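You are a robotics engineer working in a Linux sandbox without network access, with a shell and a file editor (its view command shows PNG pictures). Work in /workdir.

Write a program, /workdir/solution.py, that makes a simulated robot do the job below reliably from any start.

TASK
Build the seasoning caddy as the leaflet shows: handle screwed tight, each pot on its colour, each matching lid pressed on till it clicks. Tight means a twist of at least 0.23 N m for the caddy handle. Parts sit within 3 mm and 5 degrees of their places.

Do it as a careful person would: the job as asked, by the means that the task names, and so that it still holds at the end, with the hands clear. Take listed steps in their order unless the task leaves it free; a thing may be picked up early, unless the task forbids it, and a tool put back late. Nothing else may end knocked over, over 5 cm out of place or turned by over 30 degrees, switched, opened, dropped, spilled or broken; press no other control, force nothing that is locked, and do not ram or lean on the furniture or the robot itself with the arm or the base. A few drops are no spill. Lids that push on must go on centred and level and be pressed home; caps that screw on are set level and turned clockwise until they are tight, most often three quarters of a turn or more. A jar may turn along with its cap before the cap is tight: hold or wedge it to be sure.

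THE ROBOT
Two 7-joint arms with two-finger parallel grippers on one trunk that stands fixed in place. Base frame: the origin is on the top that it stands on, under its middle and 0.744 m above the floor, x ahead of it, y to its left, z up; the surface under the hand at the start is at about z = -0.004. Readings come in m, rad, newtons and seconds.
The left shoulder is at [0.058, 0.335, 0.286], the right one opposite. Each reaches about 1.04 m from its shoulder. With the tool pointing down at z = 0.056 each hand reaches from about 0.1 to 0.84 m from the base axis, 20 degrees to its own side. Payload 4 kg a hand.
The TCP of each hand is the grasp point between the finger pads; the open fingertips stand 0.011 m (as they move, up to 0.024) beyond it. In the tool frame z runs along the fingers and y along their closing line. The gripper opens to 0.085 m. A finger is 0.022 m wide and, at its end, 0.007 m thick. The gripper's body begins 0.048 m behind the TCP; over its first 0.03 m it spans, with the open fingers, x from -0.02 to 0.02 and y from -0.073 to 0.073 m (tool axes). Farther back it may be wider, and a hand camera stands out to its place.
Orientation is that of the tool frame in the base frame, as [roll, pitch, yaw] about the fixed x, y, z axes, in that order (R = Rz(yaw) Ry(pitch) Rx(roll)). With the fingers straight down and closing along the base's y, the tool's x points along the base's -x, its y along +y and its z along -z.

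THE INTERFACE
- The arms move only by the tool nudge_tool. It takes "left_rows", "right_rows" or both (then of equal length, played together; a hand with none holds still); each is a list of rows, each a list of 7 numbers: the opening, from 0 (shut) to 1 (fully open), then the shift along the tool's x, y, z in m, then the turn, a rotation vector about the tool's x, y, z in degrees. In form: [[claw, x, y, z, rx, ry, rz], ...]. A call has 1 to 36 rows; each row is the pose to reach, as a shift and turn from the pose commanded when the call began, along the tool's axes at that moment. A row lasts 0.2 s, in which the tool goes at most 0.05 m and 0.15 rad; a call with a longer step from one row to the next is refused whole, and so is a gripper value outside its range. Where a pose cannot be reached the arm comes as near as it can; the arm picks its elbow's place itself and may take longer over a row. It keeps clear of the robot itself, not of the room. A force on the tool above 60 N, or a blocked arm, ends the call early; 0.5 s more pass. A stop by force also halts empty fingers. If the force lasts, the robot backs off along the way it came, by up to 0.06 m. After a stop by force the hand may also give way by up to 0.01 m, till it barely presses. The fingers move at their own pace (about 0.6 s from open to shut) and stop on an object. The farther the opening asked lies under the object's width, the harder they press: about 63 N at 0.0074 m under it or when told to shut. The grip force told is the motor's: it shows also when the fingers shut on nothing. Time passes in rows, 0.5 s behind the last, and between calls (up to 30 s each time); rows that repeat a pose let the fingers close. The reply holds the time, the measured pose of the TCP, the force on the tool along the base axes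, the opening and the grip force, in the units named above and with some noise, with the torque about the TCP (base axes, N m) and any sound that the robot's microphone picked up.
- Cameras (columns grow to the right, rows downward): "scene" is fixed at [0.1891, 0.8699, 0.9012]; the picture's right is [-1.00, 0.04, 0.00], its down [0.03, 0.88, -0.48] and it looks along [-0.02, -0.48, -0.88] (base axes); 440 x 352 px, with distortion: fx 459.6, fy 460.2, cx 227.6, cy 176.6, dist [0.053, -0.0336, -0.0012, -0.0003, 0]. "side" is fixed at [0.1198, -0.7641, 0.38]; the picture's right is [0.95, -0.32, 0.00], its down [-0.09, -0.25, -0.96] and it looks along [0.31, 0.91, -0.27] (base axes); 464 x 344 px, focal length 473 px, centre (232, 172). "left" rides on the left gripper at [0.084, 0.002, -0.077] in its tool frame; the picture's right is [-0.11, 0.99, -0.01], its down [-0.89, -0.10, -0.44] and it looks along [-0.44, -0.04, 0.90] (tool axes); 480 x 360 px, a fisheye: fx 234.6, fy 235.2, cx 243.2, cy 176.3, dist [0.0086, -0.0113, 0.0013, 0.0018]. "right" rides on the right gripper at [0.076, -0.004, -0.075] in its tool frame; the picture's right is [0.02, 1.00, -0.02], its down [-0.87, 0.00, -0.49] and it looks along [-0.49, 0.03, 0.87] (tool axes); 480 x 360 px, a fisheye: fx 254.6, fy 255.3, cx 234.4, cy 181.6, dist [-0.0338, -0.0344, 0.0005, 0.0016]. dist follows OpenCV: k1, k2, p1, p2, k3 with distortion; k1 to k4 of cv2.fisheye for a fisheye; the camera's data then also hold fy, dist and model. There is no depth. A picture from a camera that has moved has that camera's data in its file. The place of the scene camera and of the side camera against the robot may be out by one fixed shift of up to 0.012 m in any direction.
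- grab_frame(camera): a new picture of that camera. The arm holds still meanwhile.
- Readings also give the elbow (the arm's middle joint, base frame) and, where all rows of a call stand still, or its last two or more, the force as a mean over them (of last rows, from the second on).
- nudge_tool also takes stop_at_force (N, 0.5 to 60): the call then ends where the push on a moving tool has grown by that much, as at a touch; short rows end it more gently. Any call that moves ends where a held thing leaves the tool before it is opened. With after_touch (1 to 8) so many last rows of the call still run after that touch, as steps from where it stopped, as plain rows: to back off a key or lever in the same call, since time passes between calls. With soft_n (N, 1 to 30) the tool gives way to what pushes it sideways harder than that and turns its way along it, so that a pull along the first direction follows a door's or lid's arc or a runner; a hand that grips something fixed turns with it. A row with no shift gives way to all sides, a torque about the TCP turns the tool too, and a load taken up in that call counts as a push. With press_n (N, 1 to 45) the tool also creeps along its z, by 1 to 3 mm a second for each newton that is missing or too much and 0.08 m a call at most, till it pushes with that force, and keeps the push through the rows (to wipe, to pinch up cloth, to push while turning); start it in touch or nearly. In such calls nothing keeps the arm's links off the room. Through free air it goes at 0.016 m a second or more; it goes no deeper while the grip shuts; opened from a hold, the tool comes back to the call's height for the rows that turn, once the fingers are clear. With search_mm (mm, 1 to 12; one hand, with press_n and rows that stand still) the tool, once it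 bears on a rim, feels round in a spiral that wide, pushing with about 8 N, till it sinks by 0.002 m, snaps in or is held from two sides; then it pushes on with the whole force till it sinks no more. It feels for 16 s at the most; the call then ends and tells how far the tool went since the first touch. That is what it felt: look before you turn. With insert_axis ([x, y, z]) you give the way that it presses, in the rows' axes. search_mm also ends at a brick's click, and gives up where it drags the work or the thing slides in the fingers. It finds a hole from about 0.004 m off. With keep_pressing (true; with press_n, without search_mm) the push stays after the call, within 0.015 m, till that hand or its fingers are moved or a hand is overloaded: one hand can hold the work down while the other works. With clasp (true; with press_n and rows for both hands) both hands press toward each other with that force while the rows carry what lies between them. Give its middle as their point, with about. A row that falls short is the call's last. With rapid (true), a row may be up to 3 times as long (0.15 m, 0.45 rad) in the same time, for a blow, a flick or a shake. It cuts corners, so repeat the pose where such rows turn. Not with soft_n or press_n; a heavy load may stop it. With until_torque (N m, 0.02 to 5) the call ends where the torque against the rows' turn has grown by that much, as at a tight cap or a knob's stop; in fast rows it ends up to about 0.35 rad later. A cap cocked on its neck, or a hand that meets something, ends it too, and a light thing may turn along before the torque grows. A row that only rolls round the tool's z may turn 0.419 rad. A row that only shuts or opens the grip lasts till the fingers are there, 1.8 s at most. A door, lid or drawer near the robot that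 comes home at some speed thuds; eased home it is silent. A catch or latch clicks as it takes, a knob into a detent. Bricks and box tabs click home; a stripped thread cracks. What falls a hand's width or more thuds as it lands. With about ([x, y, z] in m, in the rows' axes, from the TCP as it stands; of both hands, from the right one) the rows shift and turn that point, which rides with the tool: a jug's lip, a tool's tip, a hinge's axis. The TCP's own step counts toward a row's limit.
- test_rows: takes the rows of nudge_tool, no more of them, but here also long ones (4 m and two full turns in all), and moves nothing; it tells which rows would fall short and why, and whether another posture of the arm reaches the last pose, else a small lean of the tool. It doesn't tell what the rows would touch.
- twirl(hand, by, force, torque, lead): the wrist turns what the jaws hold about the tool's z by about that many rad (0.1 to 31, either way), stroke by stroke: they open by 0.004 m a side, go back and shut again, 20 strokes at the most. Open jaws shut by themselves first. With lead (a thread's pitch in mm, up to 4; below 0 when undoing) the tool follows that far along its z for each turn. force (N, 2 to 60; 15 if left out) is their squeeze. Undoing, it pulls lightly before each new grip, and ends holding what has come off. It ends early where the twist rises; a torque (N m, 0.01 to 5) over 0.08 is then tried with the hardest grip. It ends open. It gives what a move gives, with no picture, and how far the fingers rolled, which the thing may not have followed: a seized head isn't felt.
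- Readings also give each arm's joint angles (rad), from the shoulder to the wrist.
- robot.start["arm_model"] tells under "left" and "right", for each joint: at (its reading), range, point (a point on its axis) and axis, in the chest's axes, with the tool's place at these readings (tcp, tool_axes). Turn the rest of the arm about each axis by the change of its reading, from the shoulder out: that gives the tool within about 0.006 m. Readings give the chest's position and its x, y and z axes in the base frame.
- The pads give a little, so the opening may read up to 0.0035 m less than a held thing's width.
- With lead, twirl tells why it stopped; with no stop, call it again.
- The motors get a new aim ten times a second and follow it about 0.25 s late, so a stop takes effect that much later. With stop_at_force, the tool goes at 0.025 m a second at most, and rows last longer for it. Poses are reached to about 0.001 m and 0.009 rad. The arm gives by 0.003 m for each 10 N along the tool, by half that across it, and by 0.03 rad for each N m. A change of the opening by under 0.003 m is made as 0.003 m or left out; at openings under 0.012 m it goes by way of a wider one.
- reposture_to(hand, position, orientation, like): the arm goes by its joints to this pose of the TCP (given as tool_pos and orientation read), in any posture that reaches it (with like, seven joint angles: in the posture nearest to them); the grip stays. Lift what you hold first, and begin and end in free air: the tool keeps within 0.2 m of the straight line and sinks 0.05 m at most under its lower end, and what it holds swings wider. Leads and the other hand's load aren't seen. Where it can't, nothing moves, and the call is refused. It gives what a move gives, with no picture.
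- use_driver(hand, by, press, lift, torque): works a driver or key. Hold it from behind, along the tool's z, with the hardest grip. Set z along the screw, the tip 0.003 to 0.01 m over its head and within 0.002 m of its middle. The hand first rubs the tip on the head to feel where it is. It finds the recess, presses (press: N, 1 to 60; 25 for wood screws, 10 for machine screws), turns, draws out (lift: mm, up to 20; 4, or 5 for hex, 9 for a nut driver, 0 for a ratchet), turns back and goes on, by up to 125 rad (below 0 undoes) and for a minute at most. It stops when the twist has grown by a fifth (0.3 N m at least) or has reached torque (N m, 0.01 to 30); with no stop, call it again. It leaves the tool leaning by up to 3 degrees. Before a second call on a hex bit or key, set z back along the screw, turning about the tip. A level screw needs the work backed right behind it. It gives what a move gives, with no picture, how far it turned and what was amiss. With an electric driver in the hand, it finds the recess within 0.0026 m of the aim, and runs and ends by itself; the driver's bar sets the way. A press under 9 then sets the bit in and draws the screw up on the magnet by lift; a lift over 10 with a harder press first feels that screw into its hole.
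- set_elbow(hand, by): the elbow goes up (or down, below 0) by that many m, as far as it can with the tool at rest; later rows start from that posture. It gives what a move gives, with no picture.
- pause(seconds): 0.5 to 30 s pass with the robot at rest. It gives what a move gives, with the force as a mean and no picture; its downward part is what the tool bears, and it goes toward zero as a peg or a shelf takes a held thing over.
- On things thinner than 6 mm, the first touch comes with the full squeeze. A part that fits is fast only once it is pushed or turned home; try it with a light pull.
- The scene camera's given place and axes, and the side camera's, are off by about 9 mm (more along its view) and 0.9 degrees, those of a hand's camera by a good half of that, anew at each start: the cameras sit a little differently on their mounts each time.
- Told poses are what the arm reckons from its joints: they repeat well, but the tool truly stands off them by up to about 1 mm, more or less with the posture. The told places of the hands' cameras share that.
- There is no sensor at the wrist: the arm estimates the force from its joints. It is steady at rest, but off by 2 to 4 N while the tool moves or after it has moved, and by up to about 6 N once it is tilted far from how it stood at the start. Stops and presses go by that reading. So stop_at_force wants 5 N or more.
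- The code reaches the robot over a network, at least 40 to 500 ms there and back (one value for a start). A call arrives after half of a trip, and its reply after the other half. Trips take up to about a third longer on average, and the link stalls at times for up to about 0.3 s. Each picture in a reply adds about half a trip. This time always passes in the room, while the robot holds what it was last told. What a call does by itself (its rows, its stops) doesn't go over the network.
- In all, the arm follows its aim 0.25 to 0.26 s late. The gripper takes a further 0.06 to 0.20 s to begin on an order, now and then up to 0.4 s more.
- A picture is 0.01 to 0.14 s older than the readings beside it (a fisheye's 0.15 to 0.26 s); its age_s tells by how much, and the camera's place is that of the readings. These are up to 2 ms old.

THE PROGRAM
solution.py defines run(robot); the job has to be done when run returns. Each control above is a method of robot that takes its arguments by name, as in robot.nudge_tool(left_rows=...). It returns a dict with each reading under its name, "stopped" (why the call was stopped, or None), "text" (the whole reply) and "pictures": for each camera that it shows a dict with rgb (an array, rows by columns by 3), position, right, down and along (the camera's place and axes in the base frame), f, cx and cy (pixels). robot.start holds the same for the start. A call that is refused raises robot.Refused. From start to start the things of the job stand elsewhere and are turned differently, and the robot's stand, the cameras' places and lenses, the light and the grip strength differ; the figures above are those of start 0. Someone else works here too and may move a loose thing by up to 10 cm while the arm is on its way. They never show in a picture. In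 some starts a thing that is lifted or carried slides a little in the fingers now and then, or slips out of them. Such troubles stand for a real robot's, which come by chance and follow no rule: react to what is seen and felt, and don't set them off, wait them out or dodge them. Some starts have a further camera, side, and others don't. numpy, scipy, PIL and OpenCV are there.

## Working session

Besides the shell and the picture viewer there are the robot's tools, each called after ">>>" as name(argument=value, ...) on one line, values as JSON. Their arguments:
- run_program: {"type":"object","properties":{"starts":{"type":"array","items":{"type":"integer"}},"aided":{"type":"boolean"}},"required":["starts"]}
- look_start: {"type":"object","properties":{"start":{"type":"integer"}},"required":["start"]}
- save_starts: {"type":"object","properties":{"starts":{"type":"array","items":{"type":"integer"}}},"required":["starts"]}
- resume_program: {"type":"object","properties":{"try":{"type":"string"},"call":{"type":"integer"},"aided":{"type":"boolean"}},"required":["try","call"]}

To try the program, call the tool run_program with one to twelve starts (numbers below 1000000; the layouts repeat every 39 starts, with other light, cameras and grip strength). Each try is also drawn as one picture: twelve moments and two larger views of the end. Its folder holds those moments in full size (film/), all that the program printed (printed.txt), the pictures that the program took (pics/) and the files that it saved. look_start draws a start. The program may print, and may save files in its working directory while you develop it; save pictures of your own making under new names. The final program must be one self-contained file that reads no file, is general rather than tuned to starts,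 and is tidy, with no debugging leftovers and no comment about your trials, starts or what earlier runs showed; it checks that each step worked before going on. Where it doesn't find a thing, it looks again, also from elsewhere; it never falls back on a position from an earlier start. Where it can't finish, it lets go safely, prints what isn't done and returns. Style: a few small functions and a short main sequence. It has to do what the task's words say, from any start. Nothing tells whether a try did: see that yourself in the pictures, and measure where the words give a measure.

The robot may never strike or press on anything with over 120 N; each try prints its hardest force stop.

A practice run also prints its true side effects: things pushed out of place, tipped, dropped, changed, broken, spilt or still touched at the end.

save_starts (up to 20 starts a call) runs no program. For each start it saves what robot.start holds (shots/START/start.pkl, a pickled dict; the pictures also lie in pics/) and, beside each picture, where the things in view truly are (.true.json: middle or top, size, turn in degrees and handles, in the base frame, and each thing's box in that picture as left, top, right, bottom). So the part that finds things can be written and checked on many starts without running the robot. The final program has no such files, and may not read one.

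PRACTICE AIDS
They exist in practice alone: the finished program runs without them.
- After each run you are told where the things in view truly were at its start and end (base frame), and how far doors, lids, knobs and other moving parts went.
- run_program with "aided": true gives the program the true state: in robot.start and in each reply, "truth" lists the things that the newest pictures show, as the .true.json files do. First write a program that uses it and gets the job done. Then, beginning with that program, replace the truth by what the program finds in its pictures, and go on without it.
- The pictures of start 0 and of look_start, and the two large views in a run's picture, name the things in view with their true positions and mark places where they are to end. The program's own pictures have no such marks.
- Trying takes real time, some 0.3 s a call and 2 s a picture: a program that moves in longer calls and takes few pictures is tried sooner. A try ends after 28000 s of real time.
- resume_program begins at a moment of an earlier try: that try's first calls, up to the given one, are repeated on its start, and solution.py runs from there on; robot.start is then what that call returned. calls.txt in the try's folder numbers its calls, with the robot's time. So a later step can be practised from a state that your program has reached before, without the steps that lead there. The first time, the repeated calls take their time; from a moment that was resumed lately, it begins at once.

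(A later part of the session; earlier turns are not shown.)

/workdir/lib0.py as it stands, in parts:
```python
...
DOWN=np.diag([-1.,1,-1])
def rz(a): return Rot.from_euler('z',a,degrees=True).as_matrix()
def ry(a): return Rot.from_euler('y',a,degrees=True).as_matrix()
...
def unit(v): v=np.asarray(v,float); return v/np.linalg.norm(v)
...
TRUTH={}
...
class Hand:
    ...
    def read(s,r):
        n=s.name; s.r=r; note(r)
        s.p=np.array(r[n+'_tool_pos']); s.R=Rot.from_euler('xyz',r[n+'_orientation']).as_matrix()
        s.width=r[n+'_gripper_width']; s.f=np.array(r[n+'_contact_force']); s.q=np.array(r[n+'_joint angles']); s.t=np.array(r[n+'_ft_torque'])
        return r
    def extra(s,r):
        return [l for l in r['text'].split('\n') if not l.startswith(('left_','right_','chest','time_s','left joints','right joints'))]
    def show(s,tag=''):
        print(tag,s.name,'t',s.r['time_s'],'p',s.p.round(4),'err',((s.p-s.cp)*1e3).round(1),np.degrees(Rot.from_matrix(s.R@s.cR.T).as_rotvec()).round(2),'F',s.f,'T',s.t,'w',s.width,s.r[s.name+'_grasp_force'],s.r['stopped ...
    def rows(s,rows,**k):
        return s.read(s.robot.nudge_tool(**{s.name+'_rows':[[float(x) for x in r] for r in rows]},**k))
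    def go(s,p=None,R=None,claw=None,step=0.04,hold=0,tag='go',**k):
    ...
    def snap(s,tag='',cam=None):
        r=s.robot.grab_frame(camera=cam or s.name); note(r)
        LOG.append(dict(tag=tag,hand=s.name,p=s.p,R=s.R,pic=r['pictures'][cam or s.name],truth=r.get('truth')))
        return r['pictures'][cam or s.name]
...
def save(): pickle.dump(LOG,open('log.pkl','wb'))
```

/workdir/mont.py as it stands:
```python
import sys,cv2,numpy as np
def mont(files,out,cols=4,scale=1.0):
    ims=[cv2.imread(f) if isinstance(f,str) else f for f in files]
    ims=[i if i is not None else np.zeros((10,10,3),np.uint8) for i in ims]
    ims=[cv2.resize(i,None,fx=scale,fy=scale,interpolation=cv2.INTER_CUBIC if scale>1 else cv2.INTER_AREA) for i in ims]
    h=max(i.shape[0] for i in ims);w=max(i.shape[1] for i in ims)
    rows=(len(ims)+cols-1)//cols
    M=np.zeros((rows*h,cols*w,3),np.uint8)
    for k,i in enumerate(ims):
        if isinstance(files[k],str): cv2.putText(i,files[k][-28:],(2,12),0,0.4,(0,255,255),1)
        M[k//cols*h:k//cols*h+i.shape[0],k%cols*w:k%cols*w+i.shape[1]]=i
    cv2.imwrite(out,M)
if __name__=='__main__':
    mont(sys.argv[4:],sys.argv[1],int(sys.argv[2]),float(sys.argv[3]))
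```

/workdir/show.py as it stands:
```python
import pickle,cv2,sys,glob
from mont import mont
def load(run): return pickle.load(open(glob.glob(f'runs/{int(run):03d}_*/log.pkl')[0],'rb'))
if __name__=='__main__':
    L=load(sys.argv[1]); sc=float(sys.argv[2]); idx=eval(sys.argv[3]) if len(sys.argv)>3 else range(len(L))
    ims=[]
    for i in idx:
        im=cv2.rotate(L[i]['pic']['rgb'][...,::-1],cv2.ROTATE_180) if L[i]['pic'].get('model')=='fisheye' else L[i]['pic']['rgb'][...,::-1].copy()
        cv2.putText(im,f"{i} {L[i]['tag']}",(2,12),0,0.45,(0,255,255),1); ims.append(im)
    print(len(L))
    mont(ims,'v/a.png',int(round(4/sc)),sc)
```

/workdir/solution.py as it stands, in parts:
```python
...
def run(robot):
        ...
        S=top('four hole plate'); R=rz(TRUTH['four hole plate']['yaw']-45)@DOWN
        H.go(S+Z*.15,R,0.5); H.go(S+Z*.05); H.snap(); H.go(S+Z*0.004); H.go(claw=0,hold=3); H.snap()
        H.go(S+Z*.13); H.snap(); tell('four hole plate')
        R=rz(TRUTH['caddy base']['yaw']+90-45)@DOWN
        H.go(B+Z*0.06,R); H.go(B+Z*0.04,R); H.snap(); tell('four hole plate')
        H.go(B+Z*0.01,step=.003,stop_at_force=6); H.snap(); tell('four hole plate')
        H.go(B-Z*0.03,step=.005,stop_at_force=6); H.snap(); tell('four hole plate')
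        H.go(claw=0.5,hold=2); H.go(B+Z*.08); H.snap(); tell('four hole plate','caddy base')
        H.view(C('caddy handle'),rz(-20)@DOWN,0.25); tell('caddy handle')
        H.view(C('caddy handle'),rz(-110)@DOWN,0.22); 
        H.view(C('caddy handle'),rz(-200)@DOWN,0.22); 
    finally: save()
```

View /workdir/v/a.png

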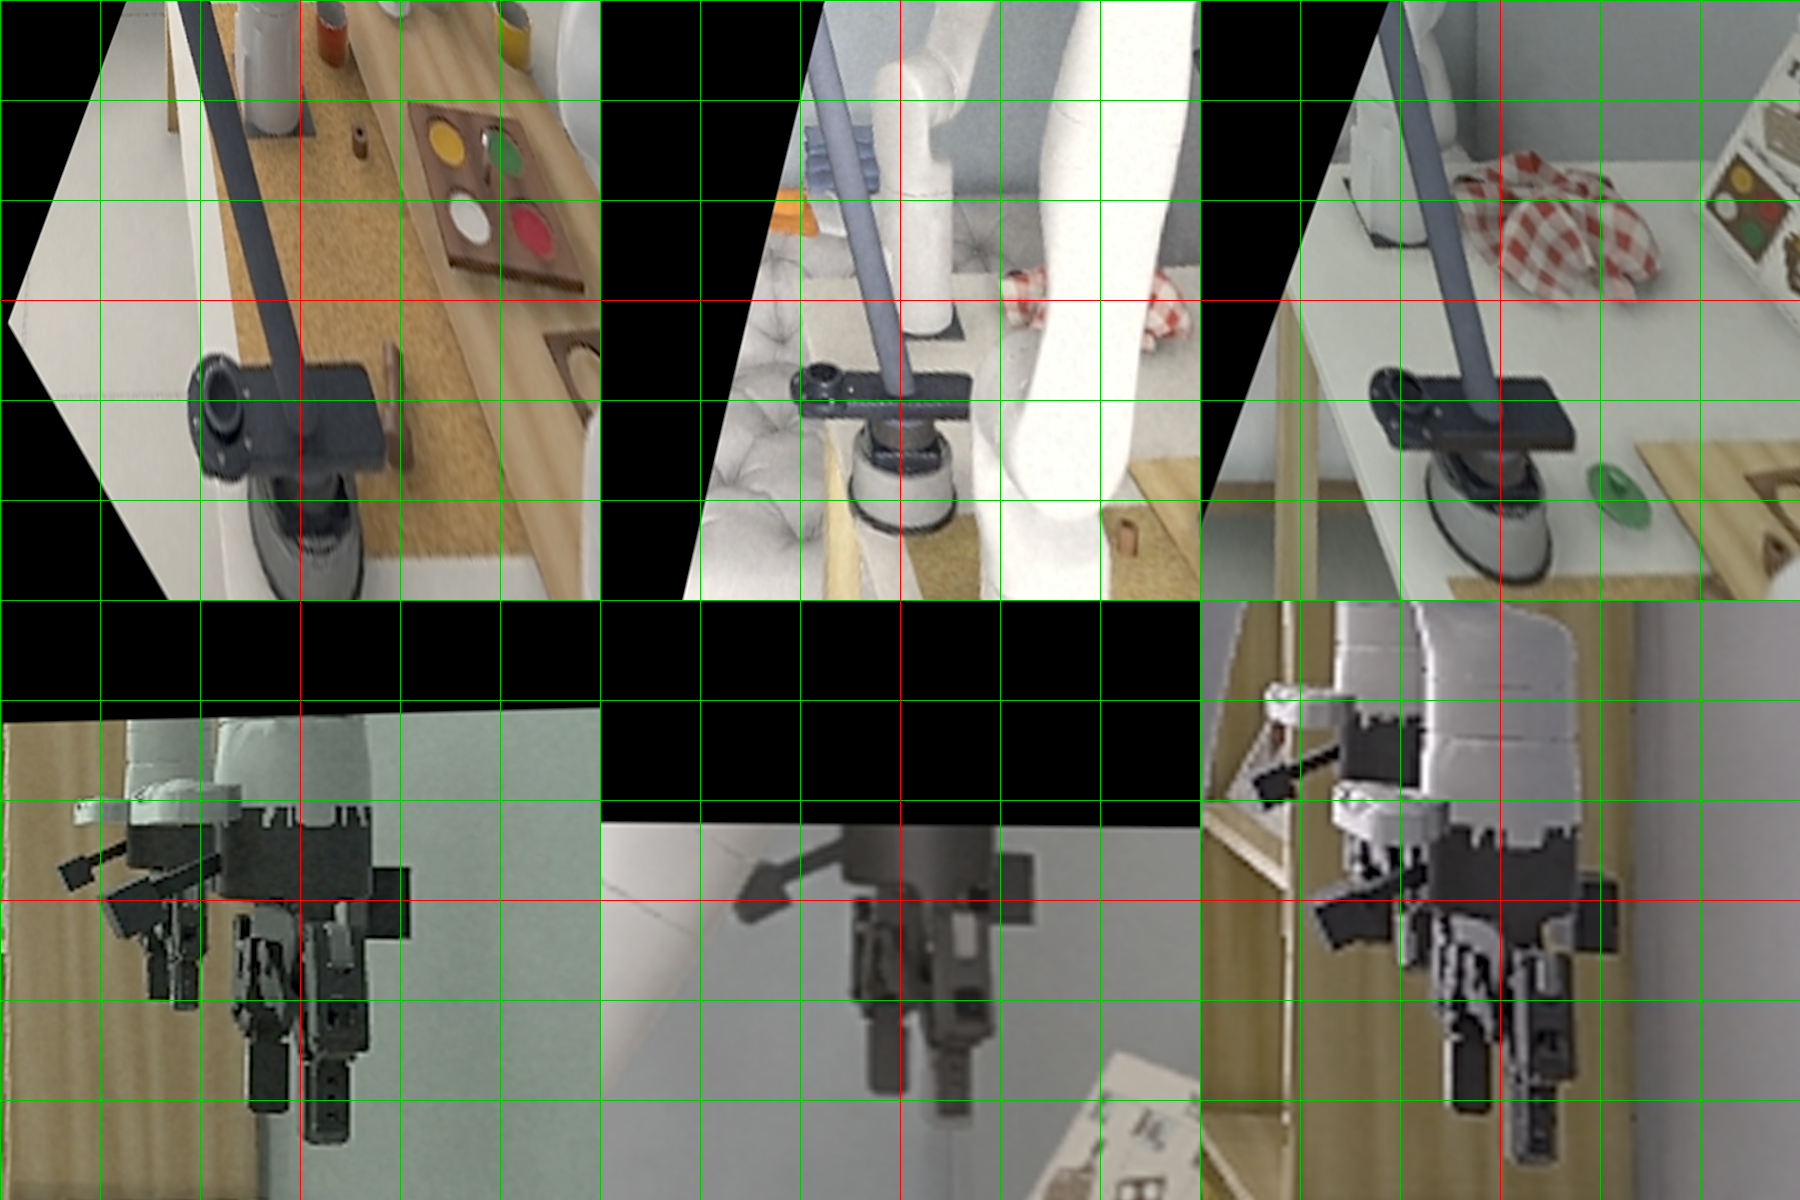

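```bash
cd /workdir; cat >> lib0.py <<'E'
Z=np.array([0,0,1.])
C=lambda n: np.array(TRUTH[n]['centre'])
top=lambda n: np.array([*C(n)[:2],TRUTH[n]['foot_top_z'][1]])
def tell(*ns):
    for n in ns: print('   ',*[v for k,v in TRUTH[n].items() if k not in('box','size')])
E
sed -i "s/s.r\['stopped'\],s.extra(s.r),list(s.r.get('pictures',{})))/s.extra(s.r))/" lib0.py
cat lib0.py > solution.py; cat >> solution.py <<'E'
def run(robot):
    L,H=Hand(robot,'left'),Hand(robot,'right')
    try:
        B=np.array([.362,.098,.088])
        a=unit([-0.858,-0.50,-0.11]); y=unit(np.cross(Z,a)); up=np.cross(a,y)
        t=np.radians(25); z=-a*np.sin(t)-up*np.cos(t); x=a*np.cos(t)-up*np.sin(t); R=np.c_[x,np.cross(z,x),z]
        H.go(H.cp+Z*.1)
        H.snap(); tell('caddy handle')
        head=C('caddy handle')+a*0.0255*1.033
        print(robot.test_rows(right_rows=[[0.5,0,0,0,0,0,170],[.5,0,0,0,0,0,300],[.5,0.5,0,0,0,0,300]]))
        print(robot.test_rows(right_rows=[[0.5,0,0,0,0,0,-20]]))
        r=robot.reposture_to(hand='right',position=list(head-z*0.015+Z*.15),orientation=list(Rot.from_matrix(R).as_euler('xyz')),like=[1.2,0.3,0,1.9,0,1,2.3]); H.read(r); H.cp,H.cR=head-z*0.015+Z*.15,R; H.show('rep'); print(H.q)
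        H.go(head-z*0.06,claw=0.6,hold=1); H.snap(); tell('caddy handle'); head=C('caddy handle')+a*0.0255*1.033
        H.go(head-z*0.016,step=.01); H.snap(); H.go(claw=0.024/.085); H.snap(); tell('caddy handle')
        foot=R.T@(head-a*0.0625*1.033-H.p); foot[1]=0; ax=R.T@a
        H.go(H.cp+Z*.2,hold=1); H.snap(); tell('caddy handle')
        R2=rz(100)@ry(-65)@rz(180)@DOWN; print(R2@ax)
        H.go([.3,0,.23],rz(-60)@DOWN)
        H.go(B+Z*.03-R2@foot,R2,hold=1); H.snap(); tell('caddy handle'); print(H.q)
        L.go([.36,.27,.2],rz(-90)@ry(-50)@DOWN); L.go([.36,.2,.15],hold=1); L.snap()
        H.go(B+Z*.003-R2@foot,hold=1); L.snap(); tell('caddy handle')
        H.go(B-Z*.02-R2@foot,step=.003,stop_at_force=6); L.snap(); tell('caddy handle')
        H.snap()
    finally: save()
E
```

```text
(no output)
```

>>> resume_program(try="004_start13", call=57, aided=true)

```text
start 13: the program ran to its end; ended at 105 s after 25 calls; force stops 0; side effects: cd handle is still touched; picture: runs/005_start13/film.png
truly, at the start (base frame, m): caddy base middle [0.362, 0.098, 0.044], turned -105.0 degrees; wooden spacer middle [0.353, 0.245, 0.014], turned -142.0 degrees; four hole plate middle [0.378, -0.166, 0.013], turned 10.0 degrees; yellow seasoning pot middle [0.308, 0.43, 0.033], turned 137.0 degrees; white seasoning pot middle [0.465, 0.479, 0.022], turned -111.0 degrees; red seasoning pot middle [0.242, 0.343, 0.022], turned 64.0 degrees; green seasoning pot middle [0.469, 0.388, 0.033], turned -135.0 degrees; caddy handle middle [0.234, 0.078, 0.01], turned -160.0 degrees; yellow pot lid middle [0.533, 0.29, 0.012], turned 73.0 degrees; white pot lid middle [0.219, 0.139, 0.005], turned -7.0 degrees; red pot lid middle [0.243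, -0.231, 0.013], turned 152.0 degrees; green pot lid middle [0.521, 0.176, 0.012], turned -162.0 degrees; bamboo board middle [0.376, 0.109, -0.004], turned -95.0 degrees; yellow t-shirt middle [0.399, 0.678, 0.022], its own corners (two of the hem, then the upper outer ends) [[0.396, 0.599, -0.008], [0.394, 0.671, -0.008], [0.501, 0.718, -0.009], [0.317, 0.63, -0.009]], the middle of its top edge [0.429, 0.759, -0.005], 21% lying open
truly, at the end (base frame, m): caddy base middle [0.362, 0.098, 0.044], turned -106.0 degrees; wooden spacer middle [0.362, 0.098, 0.033], turned -117.0 degrees; four hole plate middle [0.362, 0.098, 0.059], turned -15.0 degrees; yellow seasoning pot middle [0.308, 0.43, 0.033], turned 137.0 degrees; white seasoning pot middle [0.465, 0.479, 0.022], turned -111.0 degrees; red seasoning pot middle [0.242, 0.343, 0.022], turned 64.0 degrees; green seasoning pot middle [0.469, 0.388, 0.033], turned -135.0 degrees; caddy handle middle [0.362, 0.098, 0.113], turned -71.0 degrees; yellow pot lid middle [0.533, 0.29, 0.012], turned 73.0 degrees; white pot lid middle [0.219, 0.139, 0.005], turned -7.0 degrees; red pot lid middle [0.243, -0.231, 0.013], turned 152.0 degrees; green pot lid middle [0.521, 0.176, 0.012], turned -162.0 degrees; bamboo board middle [0.376, 0.109, -0.004], turned -95.0 degrees
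2, -0.006], [0.52, 0.714, -0.001], [0.452, 0.772, -0.008], [0.293, 0.616, -0.006]], 'top_z': 0.102, 'own_corners': [[0.396, 0.599, -0.008], [0.394, 0.671, -0.008], [0.501, 0.718, -0.009], [0.317, 0.63, -0.009]], 'lies_open': 0.21, 'neck': [0.429, 0.759, -0.005]}], 'pictures': {}}
rep right t 77.3 p [0.204  0.0629 0.1686] err [ 0.4  0.  -0.3] [-0.06 -0.25 -0.17] F [ 0.1 -1.4  1.5] T [ 0.26  0.04 -0.03] w 0.0433 0.1 []
[1.876 0.316 0.398 2.215 0.836 0.457 1.424]
go right t 78.9 p [0.1835 0.0512 0.0565] err [ 0.1  0.1 -0.9] [-0.06 -0.25 -0.17] F [-1.2 -1.2 -0.4] T [ 0.21 -0.22 -0.08] w 0.0512 0.1 []
    caddy handle [0.233, 0.08, 0.009] 151.0 96 [-0.013, 0.032]
go right t 84.7 p [0.2026 0.0627 0.0189] err [-0.6  0.1 -0.9] [-0.06 -0.25 -0.22] F [-1.5 -0.2  1.1] T [-0.02 -0.29 -0.08] w 0.0512 0.1 []
go right t 86.8 p [0.2025 0.0627 0.0191] err [-0.7  0.1 -0.7] [-0.06 -0.25 -0.22] F [-1.4 -0.2  0.9] T [-0.02 -0.31 -0.06] w 0.0323 78.7 []
    caddy handle [0.233, 0.08, 0.009] 153.0 96 [-0.013, 0.032]
go right t 89.1 p [0.2036 0.0626 0.2195] err [ 0.4 -0.  -0.3] [ 0.01  0.05 -0.04] F [ 0.3 -0.3  0.6] T [-0.03  0.04 -0.09] w 0.0323 78.6 []
    caddy handle [0.234, 0.08, 0.209] 154.0 96 [0.187, 0.232]
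[ 1.64532181e-16 -8.39130846e-17  1.00000000e+00]
go right t 92.5 p [0.2999 0.0003 0.2296] err [-0.1  0.3 -0.4] [ 0.05  0.14 -0.02] F [-0.3 -1.   0.9] T [ 0.27 -0.16  0.08] w 0.0323 78.2 []
go right t 95.2 p [0.3646 0.0839 0.1897] err [ 0.2 -0.4 -0.3] [-0.05  0.15 -0.25] F [-3.1 -0.4 -0.1] T [ 0.12 -0.65 -0.34] w 0.0323 78.4 []
    caddy handle [0.362, 0.097, 0.156] -71.0 1 [0.118, 0.195]
[ 0.92   0.819  0.806  2.112 -1.723  1.632  2.677]
go left t 98.8 p [0.3598 0.2694 0.2001] err [-0.2 -0.6  0.1] [-0.02 -0.02  0.21] F [ 2.1  1.1 -0.5] T [-0.21  0.1  -0.34] w 0.0853 0.0 []
go left t 100.3 p [0.3598 0.2001 0.1497] err [-0.2  0.1 -0.3] [-0.02  0.02  0.1 ] F [ 2.  -0.7 -3.3] T [-0.28  0.04 -0.31] w 0.0853 0.0 []
go right t 101.7 p [0.3645 0.0843 0.1625] err [ 0.1 -0.  -0.5] [-0.06  0.2  -0.15] F [-1.1 -0.9 -0.3] T [ 0.18 -0.42 -0.2 ] w 0.0323 78.1 []
    caddy handle [0.362, 0.098, 0.129] -71.0 1 [0.091, 0.168]
go right t 104.3 p [0.3635 0.085  0.1466] err [-0.9  0.7  6.6] [ 0.   -0.48 -0.12] F [-1.8 -0.9  0.2] T [ 0.26 -0.57 -0.16] w 0.0323 78.2 ["stopped in row 8 (right hand): the force on the tool changed by as much as was asked; the commanded pose now lies on the row's line, as far along as the tool got"]
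    caddy handle [0.362, 0.098, 0.113] -71.0 0 [0.075, 0.152]
```

```bash
cd /workdir; ls runs; head -5 runs/005*/printed.txt | cut -c1-900; tail -3 runs/005*/calls.txt; python3 show.py 5 1
```

```text
003_start0
004_start13
005_start13
go right t 68.2 p [0.1995 0.0917 0.245 ] err [-0.1 -0.3  1.2] [ 0.23 -0.08  0.11] F [-0.6 -0.9  1. ] T [ 0.17 -0.13  0.01] w 0.0433 0.1 []
    caddy handle [0.233, 0.08, 0.009] 151.0 96 [-0.013, 0.032]
{'stopped': None, 'text': "right hand would fall short: row 1, 2, 3 (row 1: the arm would meet the robot's body; short by 0.0 m and 0.785 rad; another posture of the arm reaches the last pose)", 'right hand would fall short': "row 1, 2, 3 (row 1: the arm would meet the robot's body; short by 0.0 m and 0.785 rad; another posture of the arm reaches the last pose)", 'truth': [{'name': 'caddy base', 'centre': [0.362, 0.098, 0.044], 'size': [0.155, 0.155, 0.087], 'yaw': -105.0, 'tilt': 0, 'foot_top_z': [0.001, 0.088]}, {'name': 'wooden spacer', 'centre': [0.362, 0.098, 0.033], 'size': [0.022, 0.022, 0.027], 'yaw': -117.0, 'tilt': 0, 'foot_top_z': [0.019, 0.046]}, {'name': 'four hole plate', 'centre': [0.362, 0.098, 0.059], 'size': [0.147, 0.147, 0.025], 'yaw': -15.0, 'tilt': 0, 'foot_top_z': [0.046, 0.071]}, {'name': 'yellow seasoning pot', 'centre': [0.308, 0.43, 0.033], 'size': [0.052, 0.05
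{'stopped': None, 'text': 'every row is in reach', 'every row is in reach': '', 'truth': [{'name': 'caddy base', 'centre': [0.362, 0.098, 0.044], 'size': [0.155, 0.155, 0.087], 'yaw': -105.0, 'tilt': 0, 'foot_top_z': [0.001, 0.088]}, {'name': 'wooden spacer', 'centre': [0.362, 0.098, 0.033], 'size': [0.022, 0.022, 0.027], 'yaw': -117.0, 'tilt': 0, 'foot_top_z': [0.019, 0.046]}, {'name': 'four hole plate', 'centre': [0.362, 0.098, 0.059], 'size': [0.147, 0.147, 0.025], 'yaw': -15.0, 'tilt': 0, 'foot_top_z': [0.046, 0.071]}, {'name': 'yellow seasoning pot', 'centre': [0.308, 0.43, 0.033], 'size': [0.052, 0.052, 0.064], 'yaw': 137.0, 'tilt': 0, 'foot_top_z': [0.001, 0.065]}, {'name': 'white seasoning pot', 'centre': [0.465, 0.479, 0.022], 'size': [0.052, 0.052, 0.064], 'yaw': -111.0, 'tilt': 0, 'foot_top_z': [-0.01, 0.054]}, {'name': 'red seasoning pot', 'centre': [0.242, 0.343, 0.022], 'si
rep right t 77.3 p [0.204  0.0629 0.1686] err [ 0.4  0.  -0.3] [-0.06 -0.25 -0.17] F [ 0.1 -1.4  1.5] T [ 0.26  0.04 -0.03] w 0.0433 0.1 []
80 104.3 s nudge_tool
81 104.5 s grab_frame
82 104.8 s grab_frame
10
```

View /workdir/v/a.png

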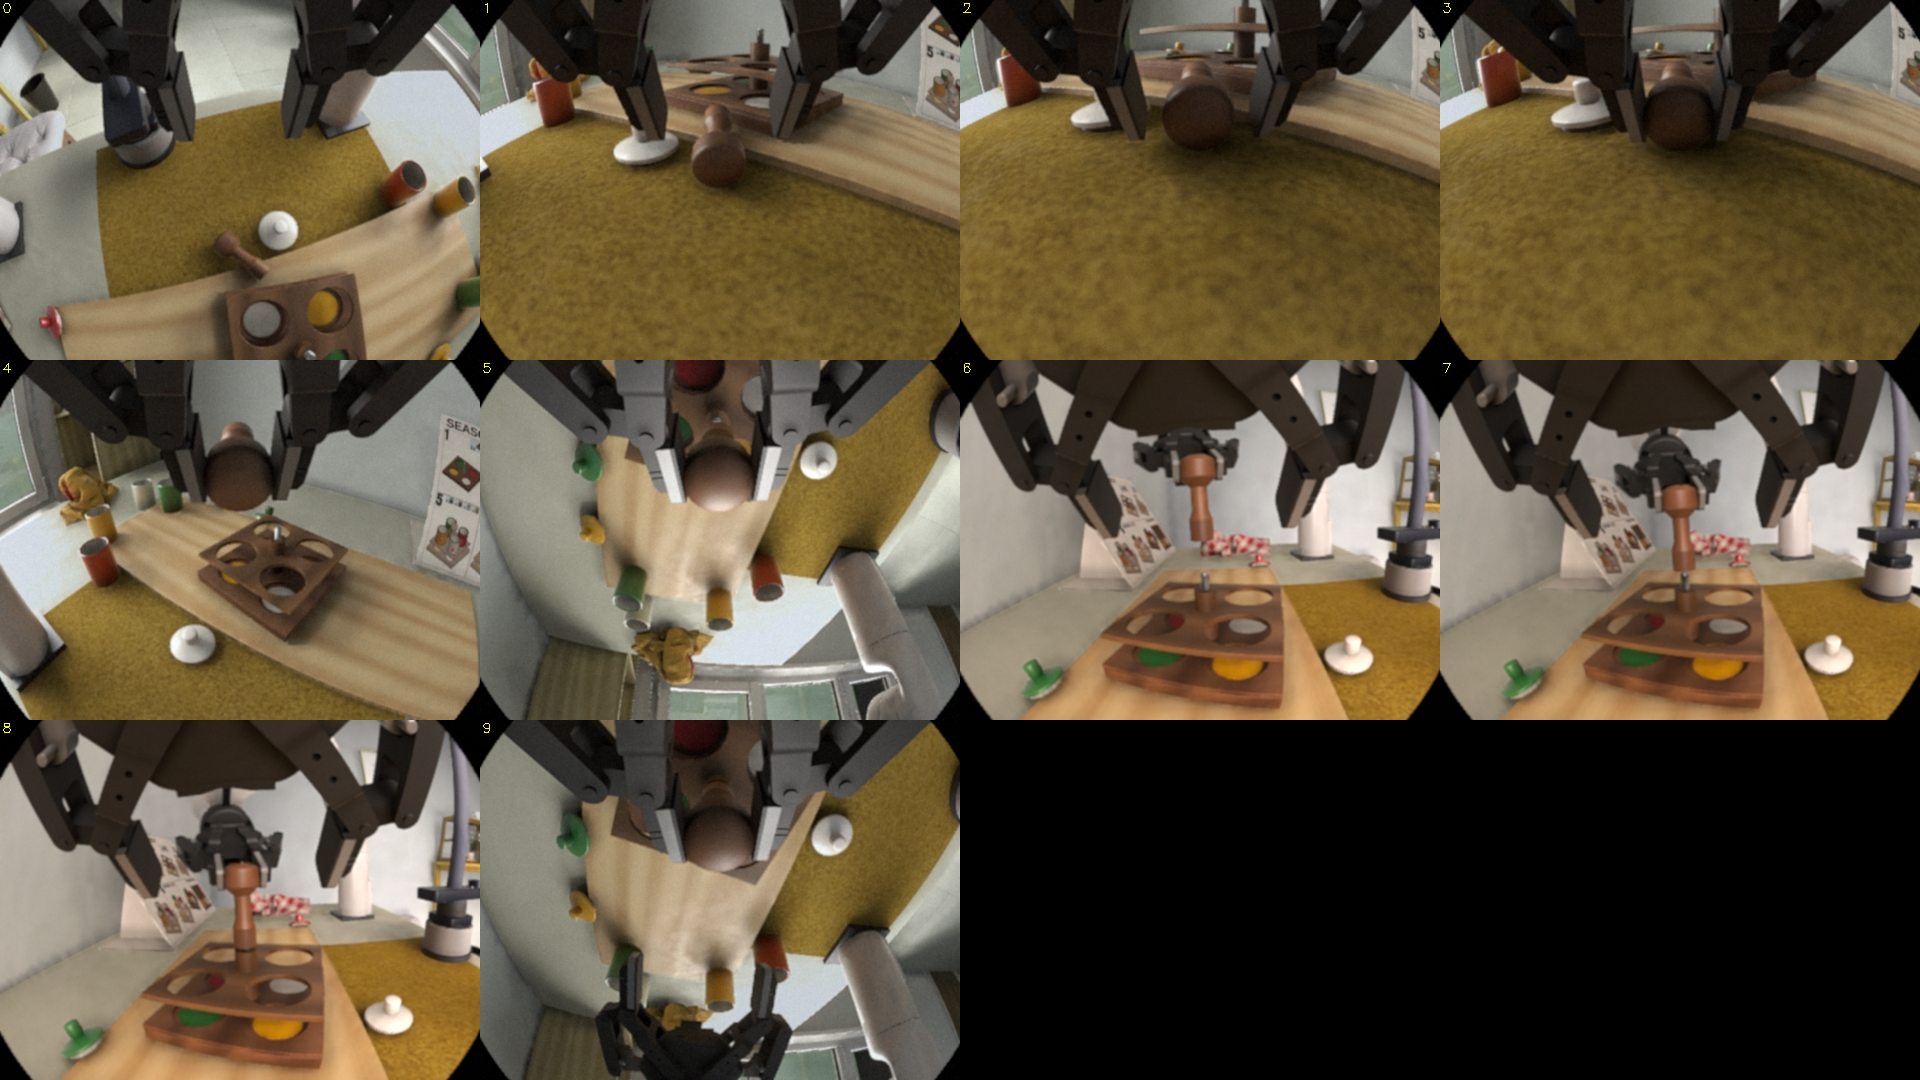

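```bash
cd /workdir; cat lib0.py > solution.py; cat >> solution.py <<'E'
def run(robot):
    L,H=Hand(robot,'left'),Hand(robot,'right')
    N=('caddy handle','four hole plate','caddy base')
    try:
        H.go(claw=0.6); H.go(H.cp-H.cR[:,2]*.04); L.snap(); tell(*N)
        L.go([.36,.3,.15]);
        H.go(H.cp+Z*.06)
        T=top('caddy handle'); R=rz(-40)@DOWN
        H.go(T+Z*.06,R); H.snap()
        H.go(T-Z*.004); H.go(claw=0); L.snap(); tell(*N)
        for k in range(3):
          for i in range(6):
            H.go(R=rz(-30)@H.cR,hold=2,until_torque=.3); 
            if i%3==2: L.snap(); tell(*N)
            if H.r['stopped']: break
          H.go(claw=.6); H.go(T-Z*.004,R); L.snap(); tell(*N); H.go(claw=0)
    finally: save()
E
```

```text
(no output)
```

>>> resume_program(try="005_start13", call=82, aided=true)

```text
start 13: the program ran to its end; ended at 178 s after 47 calls; force stops 0; side effects: cd handle is still touched; picture: runs/006_start13/film.png
truly, at the start (base frame, m): caddy base middle [0.362, 0.098, 0.044], turned -105.0 degrees; wooden spacer middle [0.353, 0.245, 0.014], turned -142.0 degrees; four hole plate middle [0.378, -0.166, 0.013], turned 10.0 degrees; yellow seasoning pot middle [0.308, 0.43, 0.033], turned 137.0 degrees; white seasoning pot middle [0.465, 0.479, 0.022], turned -111.0 degrees; red seasoning pot middle [0.242, 0.343, 0.022], turned 64.0 degrees; green seasoning pot middle [0.469, 0.388, 0.033], turned -135.0 degrees; caddy handle middle [0.234, 0.078, 0.01], turned -160.0 degrees; yellow pot lid middle [0.533, 0.29, 0.012], turned 73.0 degrees; white pot lid middle [0.219, 0.139, 0.005], turned -7.0 degrees; red pot lid middle [0.243, -0.231, 0.013], turned 152.0 degrees; green pot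 lid middle [0.521, 0.176, 0.012], turned -162.0 degrees; bamboo board middle [0.376, 0.109, -0.004], turned -95.0 degrees; yellow t-shirt middle [0.399, 0.678, 0.022], its own corners (two of the hem, then the upper outer ends) [[0.396, 0.599, -0.008], [0.394, 0.671, -0.008], [0.501, 0.718, -0.009], [0.317, 0.63, -0.009]], the middle of its top edge [0.429, 0.759, -0.005], 21% lying open
truly, at the end (base frame, m): caddy base middle [0.364, 0.097, 0.044], turned -110.0 degrees; wooden spacer middle [0.363, 0.098, 0.033], turned -122.0 degrees; four hole plate middle [0.363, 0.097, 0.059], turned -20.0 degrees; yellow seasoning pot middle [0.308, 0.43, 0.033], turned 137.0 degrees; white seasoning pot middle [0.465, 0.479, 0.022], turned -111.0 degrees; red seasoning pot middle [0.242, 0.343, 0.022], turned 64.0 degrees; green seasoning pot middle [0.469, 0.388, 0.033], turned -135.0 degrees; caddy handle middle [0.364, 0.097, 0.111], turned 109.0 degrees; yellow pot lid middle [0.533, 0.29, 0.012], turned 73.0 degrees; white pot lid middle [0.219, 0.139, 0.005], turned -7.0 degrees; red pot lid middle [0.243, -0.232, 0.013], turned 151.0 degrees; green pot lid middle [0.522, 0.176, 0.012], turned -162.0 degrees; bamboo board middle [0.376, 0.109, -0.004], turned -95.0 degrees; yellow t-shirt middle [0.399, 0.678, 0.022], its own corners (two of the hem, then the upper outer ends) [[0.396, 0.599, -0.008], [0.394, 0.671, -0.008], [0.501, 0.718, -0.009], [0.317, 0.63, -0.009]], the middle of its top edge [0.429, 0.759, -0.005], 21% lying open
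.0 0 [0.046, 0.072]
    caddy base [0.362, 0.098, 0.045] -110.0 0 [0.001, 0.089]
go right t 150.0 p [0.3629 0.0978 0.1485] err [ 0.9 -0.2  0.5] [-0.11  0.46  0.01] F [-0.1 -0.5  1. ] T [ 0.11 -0.14  0.01] w 0.0517 0.0 []
go right t 155.3 p [0.3627 0.0975 0.149 ] err [ 0.7 -0.5  1. ] [-0.06  0.43 -0.03] F [ 0.1 -0.5 -0.2] T [ 0.21 -0.15  0.04] w 0.0517 0.1 []
    caddy handle [0.362, 0.098, 0.112] -71.0 0 [0.074, 0.15]
    four hole plate [0.362, 0.098, 0.059] -19.0 0 [0.046, 0.071]
    caddy base [0.362, 0.098, 0.044] -109.0 0 [0.001, 0.088]
go right t 157.4 p [0.3629 0.0977 0.1491] err [ 0.9 -0.3  1.1] [-0.06  0.43 -0.08] F [ 0.5 -0.2  0.1] T [ 0.22 -0.15  0.03] w 0.0328 73.9 []
go right t 159.3 p [0.3627 0.0974 0.149 ] err [ 0.7 -0.6  1. ] [0.16 0.4  0.18] F [-2.5 -0.3  1.3] T [ 0.13 -0.43 -0.02] w 0.0328 74.2 []
go right t 161.2 p [0.3627 0.0974 0.1489] err [ 0.7 -0.6  0.9] [ 0.16  0.24 -0.01] F [-1.  -2.2 -0.1] T [ 0.4  -0.19  0.  ] w 0.0328 74.0 []
go right t 163.1 p [0.3628 0.0976 0.1488] err [ 0.8 -0.4  0.8] [ 0.22  0.08 -0.1 ] F [-0.4 -1.3  0.4] T [ 0.31 -0.09  0.11] w 0.0328 74.3 []
    caddy handle [0.364, 0.099, 0.112] -161.0 0 [0.074, 0.15]
    four hole plate [0.363, 0.098, 0.059] -19.0 0 [0.046, 0.071]
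    caddy base [0.364, 0.098, 0.044] -110.0 0 [0.001, 0.088]
go right t 165.2 p [0.3624 0.0978 0.1493] err [ 0.4 -0.2  1.3] [0.22 0.33 0.34] F [ 0.4 -0.8 -0.1] T [ 0.36 -0.11  0.05] w 0.0328 73.8 []
go right t 167.1 p [0.3626 0.0979 0.1491] err [ 0.6 -0.1  1.1] [0.14 0.27 0.32] F [-1.3 -0.7  0.1] T [ 0.21 -0.35 -0.04] w 0.0328 73.8 []
go right t 169.4 p [0.3626 0.0977 0.149 ] err [ 0.6 -0.3  1. ] [0.08 0.23 0.12] F [-1.4 -0.1 -0.1] T [ 0.06 -0.44  0.06] w 0.0328 74.2 []
    caddy handle [0.364, 0.097, 0.112] 109.0 0 [0.073, 0.15]
    four hole plate [0.364, 0.097, 0.059] -20.0 0 [0.046, 0.072]
    caddy base [0.364, 0.097, 0.044] -110.0 0 [0.001, 0.088]
go right t 171.0 p [0.3626 0.0977 0.149 ] err [ 0.6 -0.3  1. ] [0.08 0.23 0.12] F [-0.6  0.4 -0.3] T [-0.09 -0.19  0.04] w 0.0508 0.1 []
go right t 176.3 p [0.3623 0.0976 0.1488] err [ 0.3 -0.4  0.8] [0.21 0.57 0.2 ] F [ 0.5 -0.4  2. ] T [ 0.12  0.03 -0.08] w 0.0508 0.0 []
    caddy handle [0.364, 0.097, 0.111] 109.0 0 [0.073, 0.15]
    four hole plate [0.363, 0.097, 0.059] -20.0 0 [0.046, 0.071]
    caddy base [0.364, 0.097, 0.044] -110.0 0 [0.001, 0.088]
go right t 178.4 p [0.3627 0.0975 0.1496] err [ 0.7 -0.5  1.6] [-0.19  0.46  0.09] F [ 0.5 -1.1  2. ] T [ 0.24  0.05 -0.15] w 0.0328 75.0 []
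```

```bash
cd /workdir; cat runs/006*/printed.txt | sed -E 's/p \[[^]]*\] //' | cut -c1-200 | head -50
```

```text
go right t 106.3 err [ 0.8 -1.   0. ] [ 0.06  0.65 -0.07] F [-1.7 -1.3  0.4] T [ 0.17 -0.57 -0.23] w 0.0508 0.1 []
go right t 107.2 err [ 0.4 -0.5  0.2] [ 0.17  0.65 -0.12] F [-1.2  0.4 -0.3] T [ 0.26 -0.61 -0.24] w 0.0508 0.1 []
    caddy handle [0.362, 0.098, 0.113] -71.0 0 [0.075, 0.152]
    four hole plate [0.362, 0.098, 0.059] -15.0 0 [0.046, 0.071]
    caddy base [0.362, 0.098, 0.044] -106.0 0 [0.001, 0.088]
go left t 108.9 err [-0.3  0.4 -0.1] [0. 0. 0.] F [ 1.7 -0.1 -0.4] T [-0.11  0.03 -0.3 ] w 0.0853 0.0 []
go right t 110.0 err [ 1.3 -0.3  1. ] [ 0.06  0.63 -0.01] F [-2.6 -1.2 -0.1] T [ 0.26 -0.64 -0.5 ] w 0.0508 0.1 []
go right t 112.7 err [1.3 0.  0.3] [0.17 0.15 0.09] F [ 0.3 -0.9  0.3] T [ 0.2   0.   -0.14] w 0.0508 0.0 []
go right t 114.8 err [ 1.2 -0.4  1.2] [ 0.01  0.51 -0.03] F [0.1 0.  1.9] T [ 0.03 -0.25  0.08] w 0.0508 0.1 []
go right t 116.1 err [ 0.7 -0.3  1. ] [ 0.09  0.6  -0.02] F [ 0.1 -0.1  2.4] T [ 0.05 -0.24  0.09] w 0.0328 79.5 []
    caddy handle [0.362, 0.098, 0.113] -71.0 0 [0.075, 0.152]
    four hole plate [0.362, 0.098, 0.059] -15.0 0 [0.046, 0.071]
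    caddy base [0.362, 0.098, 0.044] -106.0 0 [0.001, 0.088]
go right t 118.2 err [ 0.2 -0.5  0.9] [0.31 0.33 0.12] F [ 0.3  0.1 -0.4] T [-0.08 -0.09  0.02] w 0.0328 79.9 []
go right t 120.1 err [ 0.5 -0.2  0.9] [ 0.23  0.29 -0.19] F [-0.4 -1.9  1. ] T [ 0.38 -0.18 -0.11] w 0.0328 79.7 []
go right t 122.0 err [ 0.5 -0.4  1. ] [0.33 0.22 0.02] F [-2.4 -1.6  1.6] T [ 0.31 -0.49 -0.1 ] w 0.0328 79.9 []
    caddy handle [0.363, 0.098, 0.113] -161.0 0 [0.075, 0.152]
    four hole plate [0.362, 0.098, 0.059] -16.0 0 [0.046, 0.072]
    caddy base [0.362, 0.098, 0.044] -106.0 0 [0.001, 0.088]
go right t 124.2 err [ 0.6 -0.1  1. ] [ 0.26  0.22 -0.  ] F [-0.7 -0.5  0.8] T [ 0.24 -0.37  0.01] w 0.0328 80.1 []
go right t 126.1 err [ 1.1 -0.5  1.1] [ 0.21  0.31 -0.14] F [-0.5 -0.9  0.7] T [ 0.24 -0.24 -0.03] w 0.0328 79.7 []
go right t 128.0 err [0.6 0.  0.7] [0.   0.15 0.01] F [-1.6 -0.1  2.4] T [ 0.23 -0.25  0.05] w 0.0328 79.7 []
    caddy handle [0.363, 0.098, 0.113] 109.0 0 [0.075, 0.151]
    four hole plate [0.363, 0.098, 0.059] -17.0 0 [0.046, 0.072]
    caddy base [0.363, 0.098, 0.045] -107.0 0 [0.001, 0.088]
go right t 129.5 err [ 0.9 -0.2  0.7] [-0.28  0.61  0.01] F [-0.4 -1.2  2. ] T [ 0.24 -0.09  0.  ] w 0.0517 0.1 []
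go right t 134.8 err [ 0.8 -0.4  1.4] [-0.19  0.54  0.03] F [-0.9 -0.6  0.3] T [ 0.21 -0.08 -0.03] w 0.0517 0.1 []
    caddy handle [0.364, 0.097, 0.113] 109.0 0 [0.075, 0.151]
    four hole plate [0.363, 0.097, 0.059] -17.0 0 [0.046, 0.071]
    caddy base [0.364, 0.097, 0.044] -107.0 0 [0.001, 0.088]
go right t 136.6 err [ 0.7 -0.2  0.9] [-0.27  0.45 -0.08] F [-0.8 -0.5  0.4] T [ 0.15 -0.12 -0.03] w 0.0328 79.4 []
go right t 138.9 err [0.9 0.1 0.7] [-0.01  0.52 -0.11] F [-1.3 -0.2  1.3] T [ 0.18 -0.43 -0.05] w 0.0328 79.7 []
go right t 140.8 err [0.7 0.  0.6] [0.2  0.47 0.21] F [ 0.1 -1.9  0.4] T [ 0.31 -0.03 -0.05] w 0.0328 79.7 []
go right t 142.7 err [ 0.6 -0.7  0.6] [ 0.24  0.29 -0.21] F [-0.2 -1.   1.5] T [ 0.17 -0.07 -0.04] w 0.0328 79.3 []
    caddy handle [0.363, 0.097, 0.113] 19.0 0 [0.074, 0.151]
    four hole plate [0.362, 0.096, 0.059] -17.0 0 [0.046, 0.071]
    caddy base [0.363, 0.096, 0.044] -108.0 0 [0.001, 0.088]
go right t 144.9 err [0.8 0.  0.8] [0.13 0.23 0.11] F [-1.9 -1.6  1. ] T [ 0.5  -0.42  0.11] w 0.0328 80.1 []
go right t 146.7 err [0.8 0.2 0.6] [0.13 0.21 0.2 ] F [-1.5 -0.6  0.7] T [ 0.2  -0.34  0.  ] w 0.0328 79.6 []
go right t 148.6 err [ 0.7 -0.3  0.6] [0.18 0.07 0.01] F [-0.3 -0.6  0.9] T [ 0.3  -0.28  0.06] w 0.0328 80.0 []
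    caddy handle [0.362, 0.098, 0.113] -71.0 0 [0.074, 0.151]
    four hole plate [0.362, 0.098, 0.059] -19.0 0 [0.046, 0.072]
    caddy base [0.362, 0.098, 0.045] -110.0 0 [0.001, 0.089]
go right t 150.0 err [ 0.9 -0.2  0.5] [-0.11  0.46  0.01] F [-0.1 -0.5  1. ] T [ 0.11 -0.14  0.01] w 0.0517 0.0 []
go right t 155.3 err [ 0.7 -0.5  1. ] [-0.06  0.43 -0.03] F [ 0.1 -0.5 -0.2] T [ 0.21 -0.15  0.04] w 0.0517 0.1 []
    caddy handle [0.362, 0.098, 0.112] -71.0 0 [0.074, 0.15]
    four hole plate [0.362, 0.098, 0.059] -19.0 0 [0.046, 0.071]
    caddy base [0.362, 0.098, 0.044] -109.0 0 [0.001, 0.088]
go right t 157.4 err [ 0.9 -0.3  1.1] [-0.06  0.43 -0.08] F [ 0.5 -0.2  0.1] T [ 0.22 -0.15  0.03] w 0.0328 73.9 []
go right t 159.3 err [ 0.7 -0.6  1. ] [0.16 0.4  0.18] F [-2.5 -0.3  1.3] T [ 0.13 -0.43 -0.02] w 0.0328 74.2 []
```

```bash
cd /workdir; tail -1 runs/006*/calls.txt; cat lib0.py > solution.py; cat >> solution.py <<'E'
def run(robot):
    L,H=Hand(robot,'left'),Hand(robot,'right')
    N=('caddy handle','four hole plate','caddy base')
    try:
        for k in range(2):
            H.read(robot.twirl(hand='right',by=7,force=20,lead=1.25)); H.show('twirl'); print([k for k in H.r if not k.startswith(('left_','right_'))]); L.snap(); tell(*N)
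    finally: save()
E
```

```text
129 178.4 s nudge_tool
```

>>> resume_program(try="006_start13", call=129, aided=true)

```text
start 13: the program ran to its end; ended at 223 s after 6 calls; force stops 0; side effects: the hand isn't clear of cd handle; picture: runs/007_start13/film.png
truly, at the start (base frame, m): caddy base middle [0.362, 0.098, 0.044], turned -105.0 degrees; wooden spacer middle [0.353, 0.245, 0.014], turned -142.0 degrees; four hole plate middle [0.378, -0.166, 0.013], turned 10.0 degrees; yellow seasoning pot middle [0.308, 0.43, 0.033], turned 137.0 degrees; white seasoning pot middle [0.465, 0.479, 0.022], turned -111.0 degrees; red seasoning pot middle [0.242, 0.343, 0.022], turned 64.0 degrees; green seasoning pot middle [0.469, 0.388, 0.033], turned -135.0 degrees; caddy handle middle [0.234, 0.078, 0.01], turned -160.0 degrees; yellow pot lid middle [0.533, 0.29, 0.012], turned 73.0 degrees; white pot lid middle [0.219, 0.139, 0.005], turned -7.0 degrees; red pot lid middle [0.243, -0.231, 0.013], turned 152.0 degrees; green pot lid middle [0.521, 0.176, 0.012], turned -162.0 degrees; bamboo board middle [0.376, 0.109, -0.004], turned -95.0 degrees; yellow t-shirt middle [0.399, 0.678, 0.022], its own corners (two of the hem, then the upper outer ends) [[0.396, 0.599, -0.008], [0.394, 0.671, -0.008], [0.501, 0.718, -0.009], [0.317, 0.63, -0.009]], the middle of its top edge [0.429, 0.759, -0.005], 21% lying open
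truly, at the end (base frame, m): caddy base middle [0.393, 0.106, 0.044], turned 140.0 degrees; wooden spacer middle [0.393, 0.106, 0.033], turned 129.0 degrees; four hole plate middle [0.393, 0.105, 0.059], turned -131.0 degrees; yellow seasoning pot middle [0.308, 0.43, 0.033], turned 137.0 degrees; white seasoning pot middle [0.465, 0.479, 0.022], turned -111.0 degrees; red seasoning pot middle [0.242, 0.343, 0.022], turned 64.0 degrees; green seasoning pot middle [0.469, 0.388, 0.033], turned -135.0 degrees; caddy handle middle [0.393, 0.106, 0.11], turned 13.0 degrees; yellow pot lid middle [0.534, 0.29, 0.011], turned 73.0 degrees; white pot lid middle [0.219, 0.139, 0.005], turned -7.0 degrees; red pot lid middle [0.243, -0.232, 0.013], turned 151.0 degrees; green pot lid middle [0.522, 0.176, 0.012], turned -162.0 degrees; bamboo board middle [0.376, 0.109, -0.004], turned -95.0 degrees; yellow t-shirt middle [0.399, 0.678, 0.022], its own corners (two of the hem, then the upper outer ends) [[0.396, 0.599, -0.008], [0.394, 0.671, -0.008], [0.501, 0.718, -0.009], [0.317, 0.63, -0.009]], the middle of its top edge [0.429, 0.759, -0.005], 21% lying open
twirl right t 202.7 p [0.3628 0.0991 0.1441] err [-0.1  1.5 -5.2] [ 1.2400e+00 -6.0000e-02  1.3872e+02] F [-1.1 -0.6  0.6] T [ 0.12 -0.12  0.04] w 0.046 0.0 ['fingers rolled: 6.999', 'strokes: 3']
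['stopped', 'text', 'time_s', 'chest position', 'chest axes', 'fingers rolled', 'strokes', 'truth', 'pictures']
    caddy handle [0.363, 0.087, 0.11] 60.0 0 [0.072, 0.149]
    four hole plate [0.363, 0.086, 0.059] -130.0 0 [0.046, 0.071]
    caddy base [0.363, 0.087, 0.044] 141.0 0 [0.001, 0.088]
twirl right t 222.8 p [0.363  0.0992 0.1413] err [ 0.1  1.6 -8. ] [  -0.85   -0.39 -101.18] F [-0.4  0.   0. ] T [ 0.02 -0.28 -0.07] w 0.0 62.7 ['fingers rolled: 1.047', 'strokes: 1', 'stopped: the grip shut on nothing']
['stopped', 'text', 'time_s', 'chest position', 'chest axes', 'fingers rolled', 'strokes', 'truth', 'pictures']
    caddy handle [0.393, 0.106, 0.11] 13.0 0 [0.072, 0.148]
    four hole plate [0.393, 0.105, 0.059] -131.0 0 [0.046, 0.071]
    caddy base [0.393, 0.106, 0.044] 140.0 0 [0.001, 0.088]
```

```bash
cd /workdir; cat lib0.py > solution.py; cat >> solution.py <<'E'
def run(robot):
    L,H=Hand(robot,'left'),Hand(robot,'right')
    N=('caddy handle','four hole plate','caddy base')
    def rep(tag):
        print(tag,H.p.round(4),round(np.degrees(H.r['right_orientation'][2]),1),H.f,H.t,H.r['right_grasp_force'],[e[:150] for e in H.extra(H.r)])
    def tl():
        L.snap(); print('     ',[(TRUTH[n]['centre'],TRUTH[n]['yaw']) for n in N])
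    try:
        n=0
        for k in range(6):
            H.rows([[0]*7]*3,press_n=25); rep('press')
            H.rows([[0,0,0,0,0,0,5*i] for i in range(1,25)],press_n=25,until_torque=.35); rep('turn'); tl()
            if H.r['stopped']: break
            H.rows([[.6]+[0]*6]); rep('open')
            H.rows([[.6,0,0,0,0,0,-20*i] for i in range(1,7)]); 
            H.rows([[0]*7]); rep('shut')
        for k in range(16):
            H.rows([[0,0,0,0,0,0,i] for i in (1,2,3,4,4,4,4)],press_n=25); rep('more')
            if k%2: tl()
    finally: save()
E
```

```text
(no output)
```

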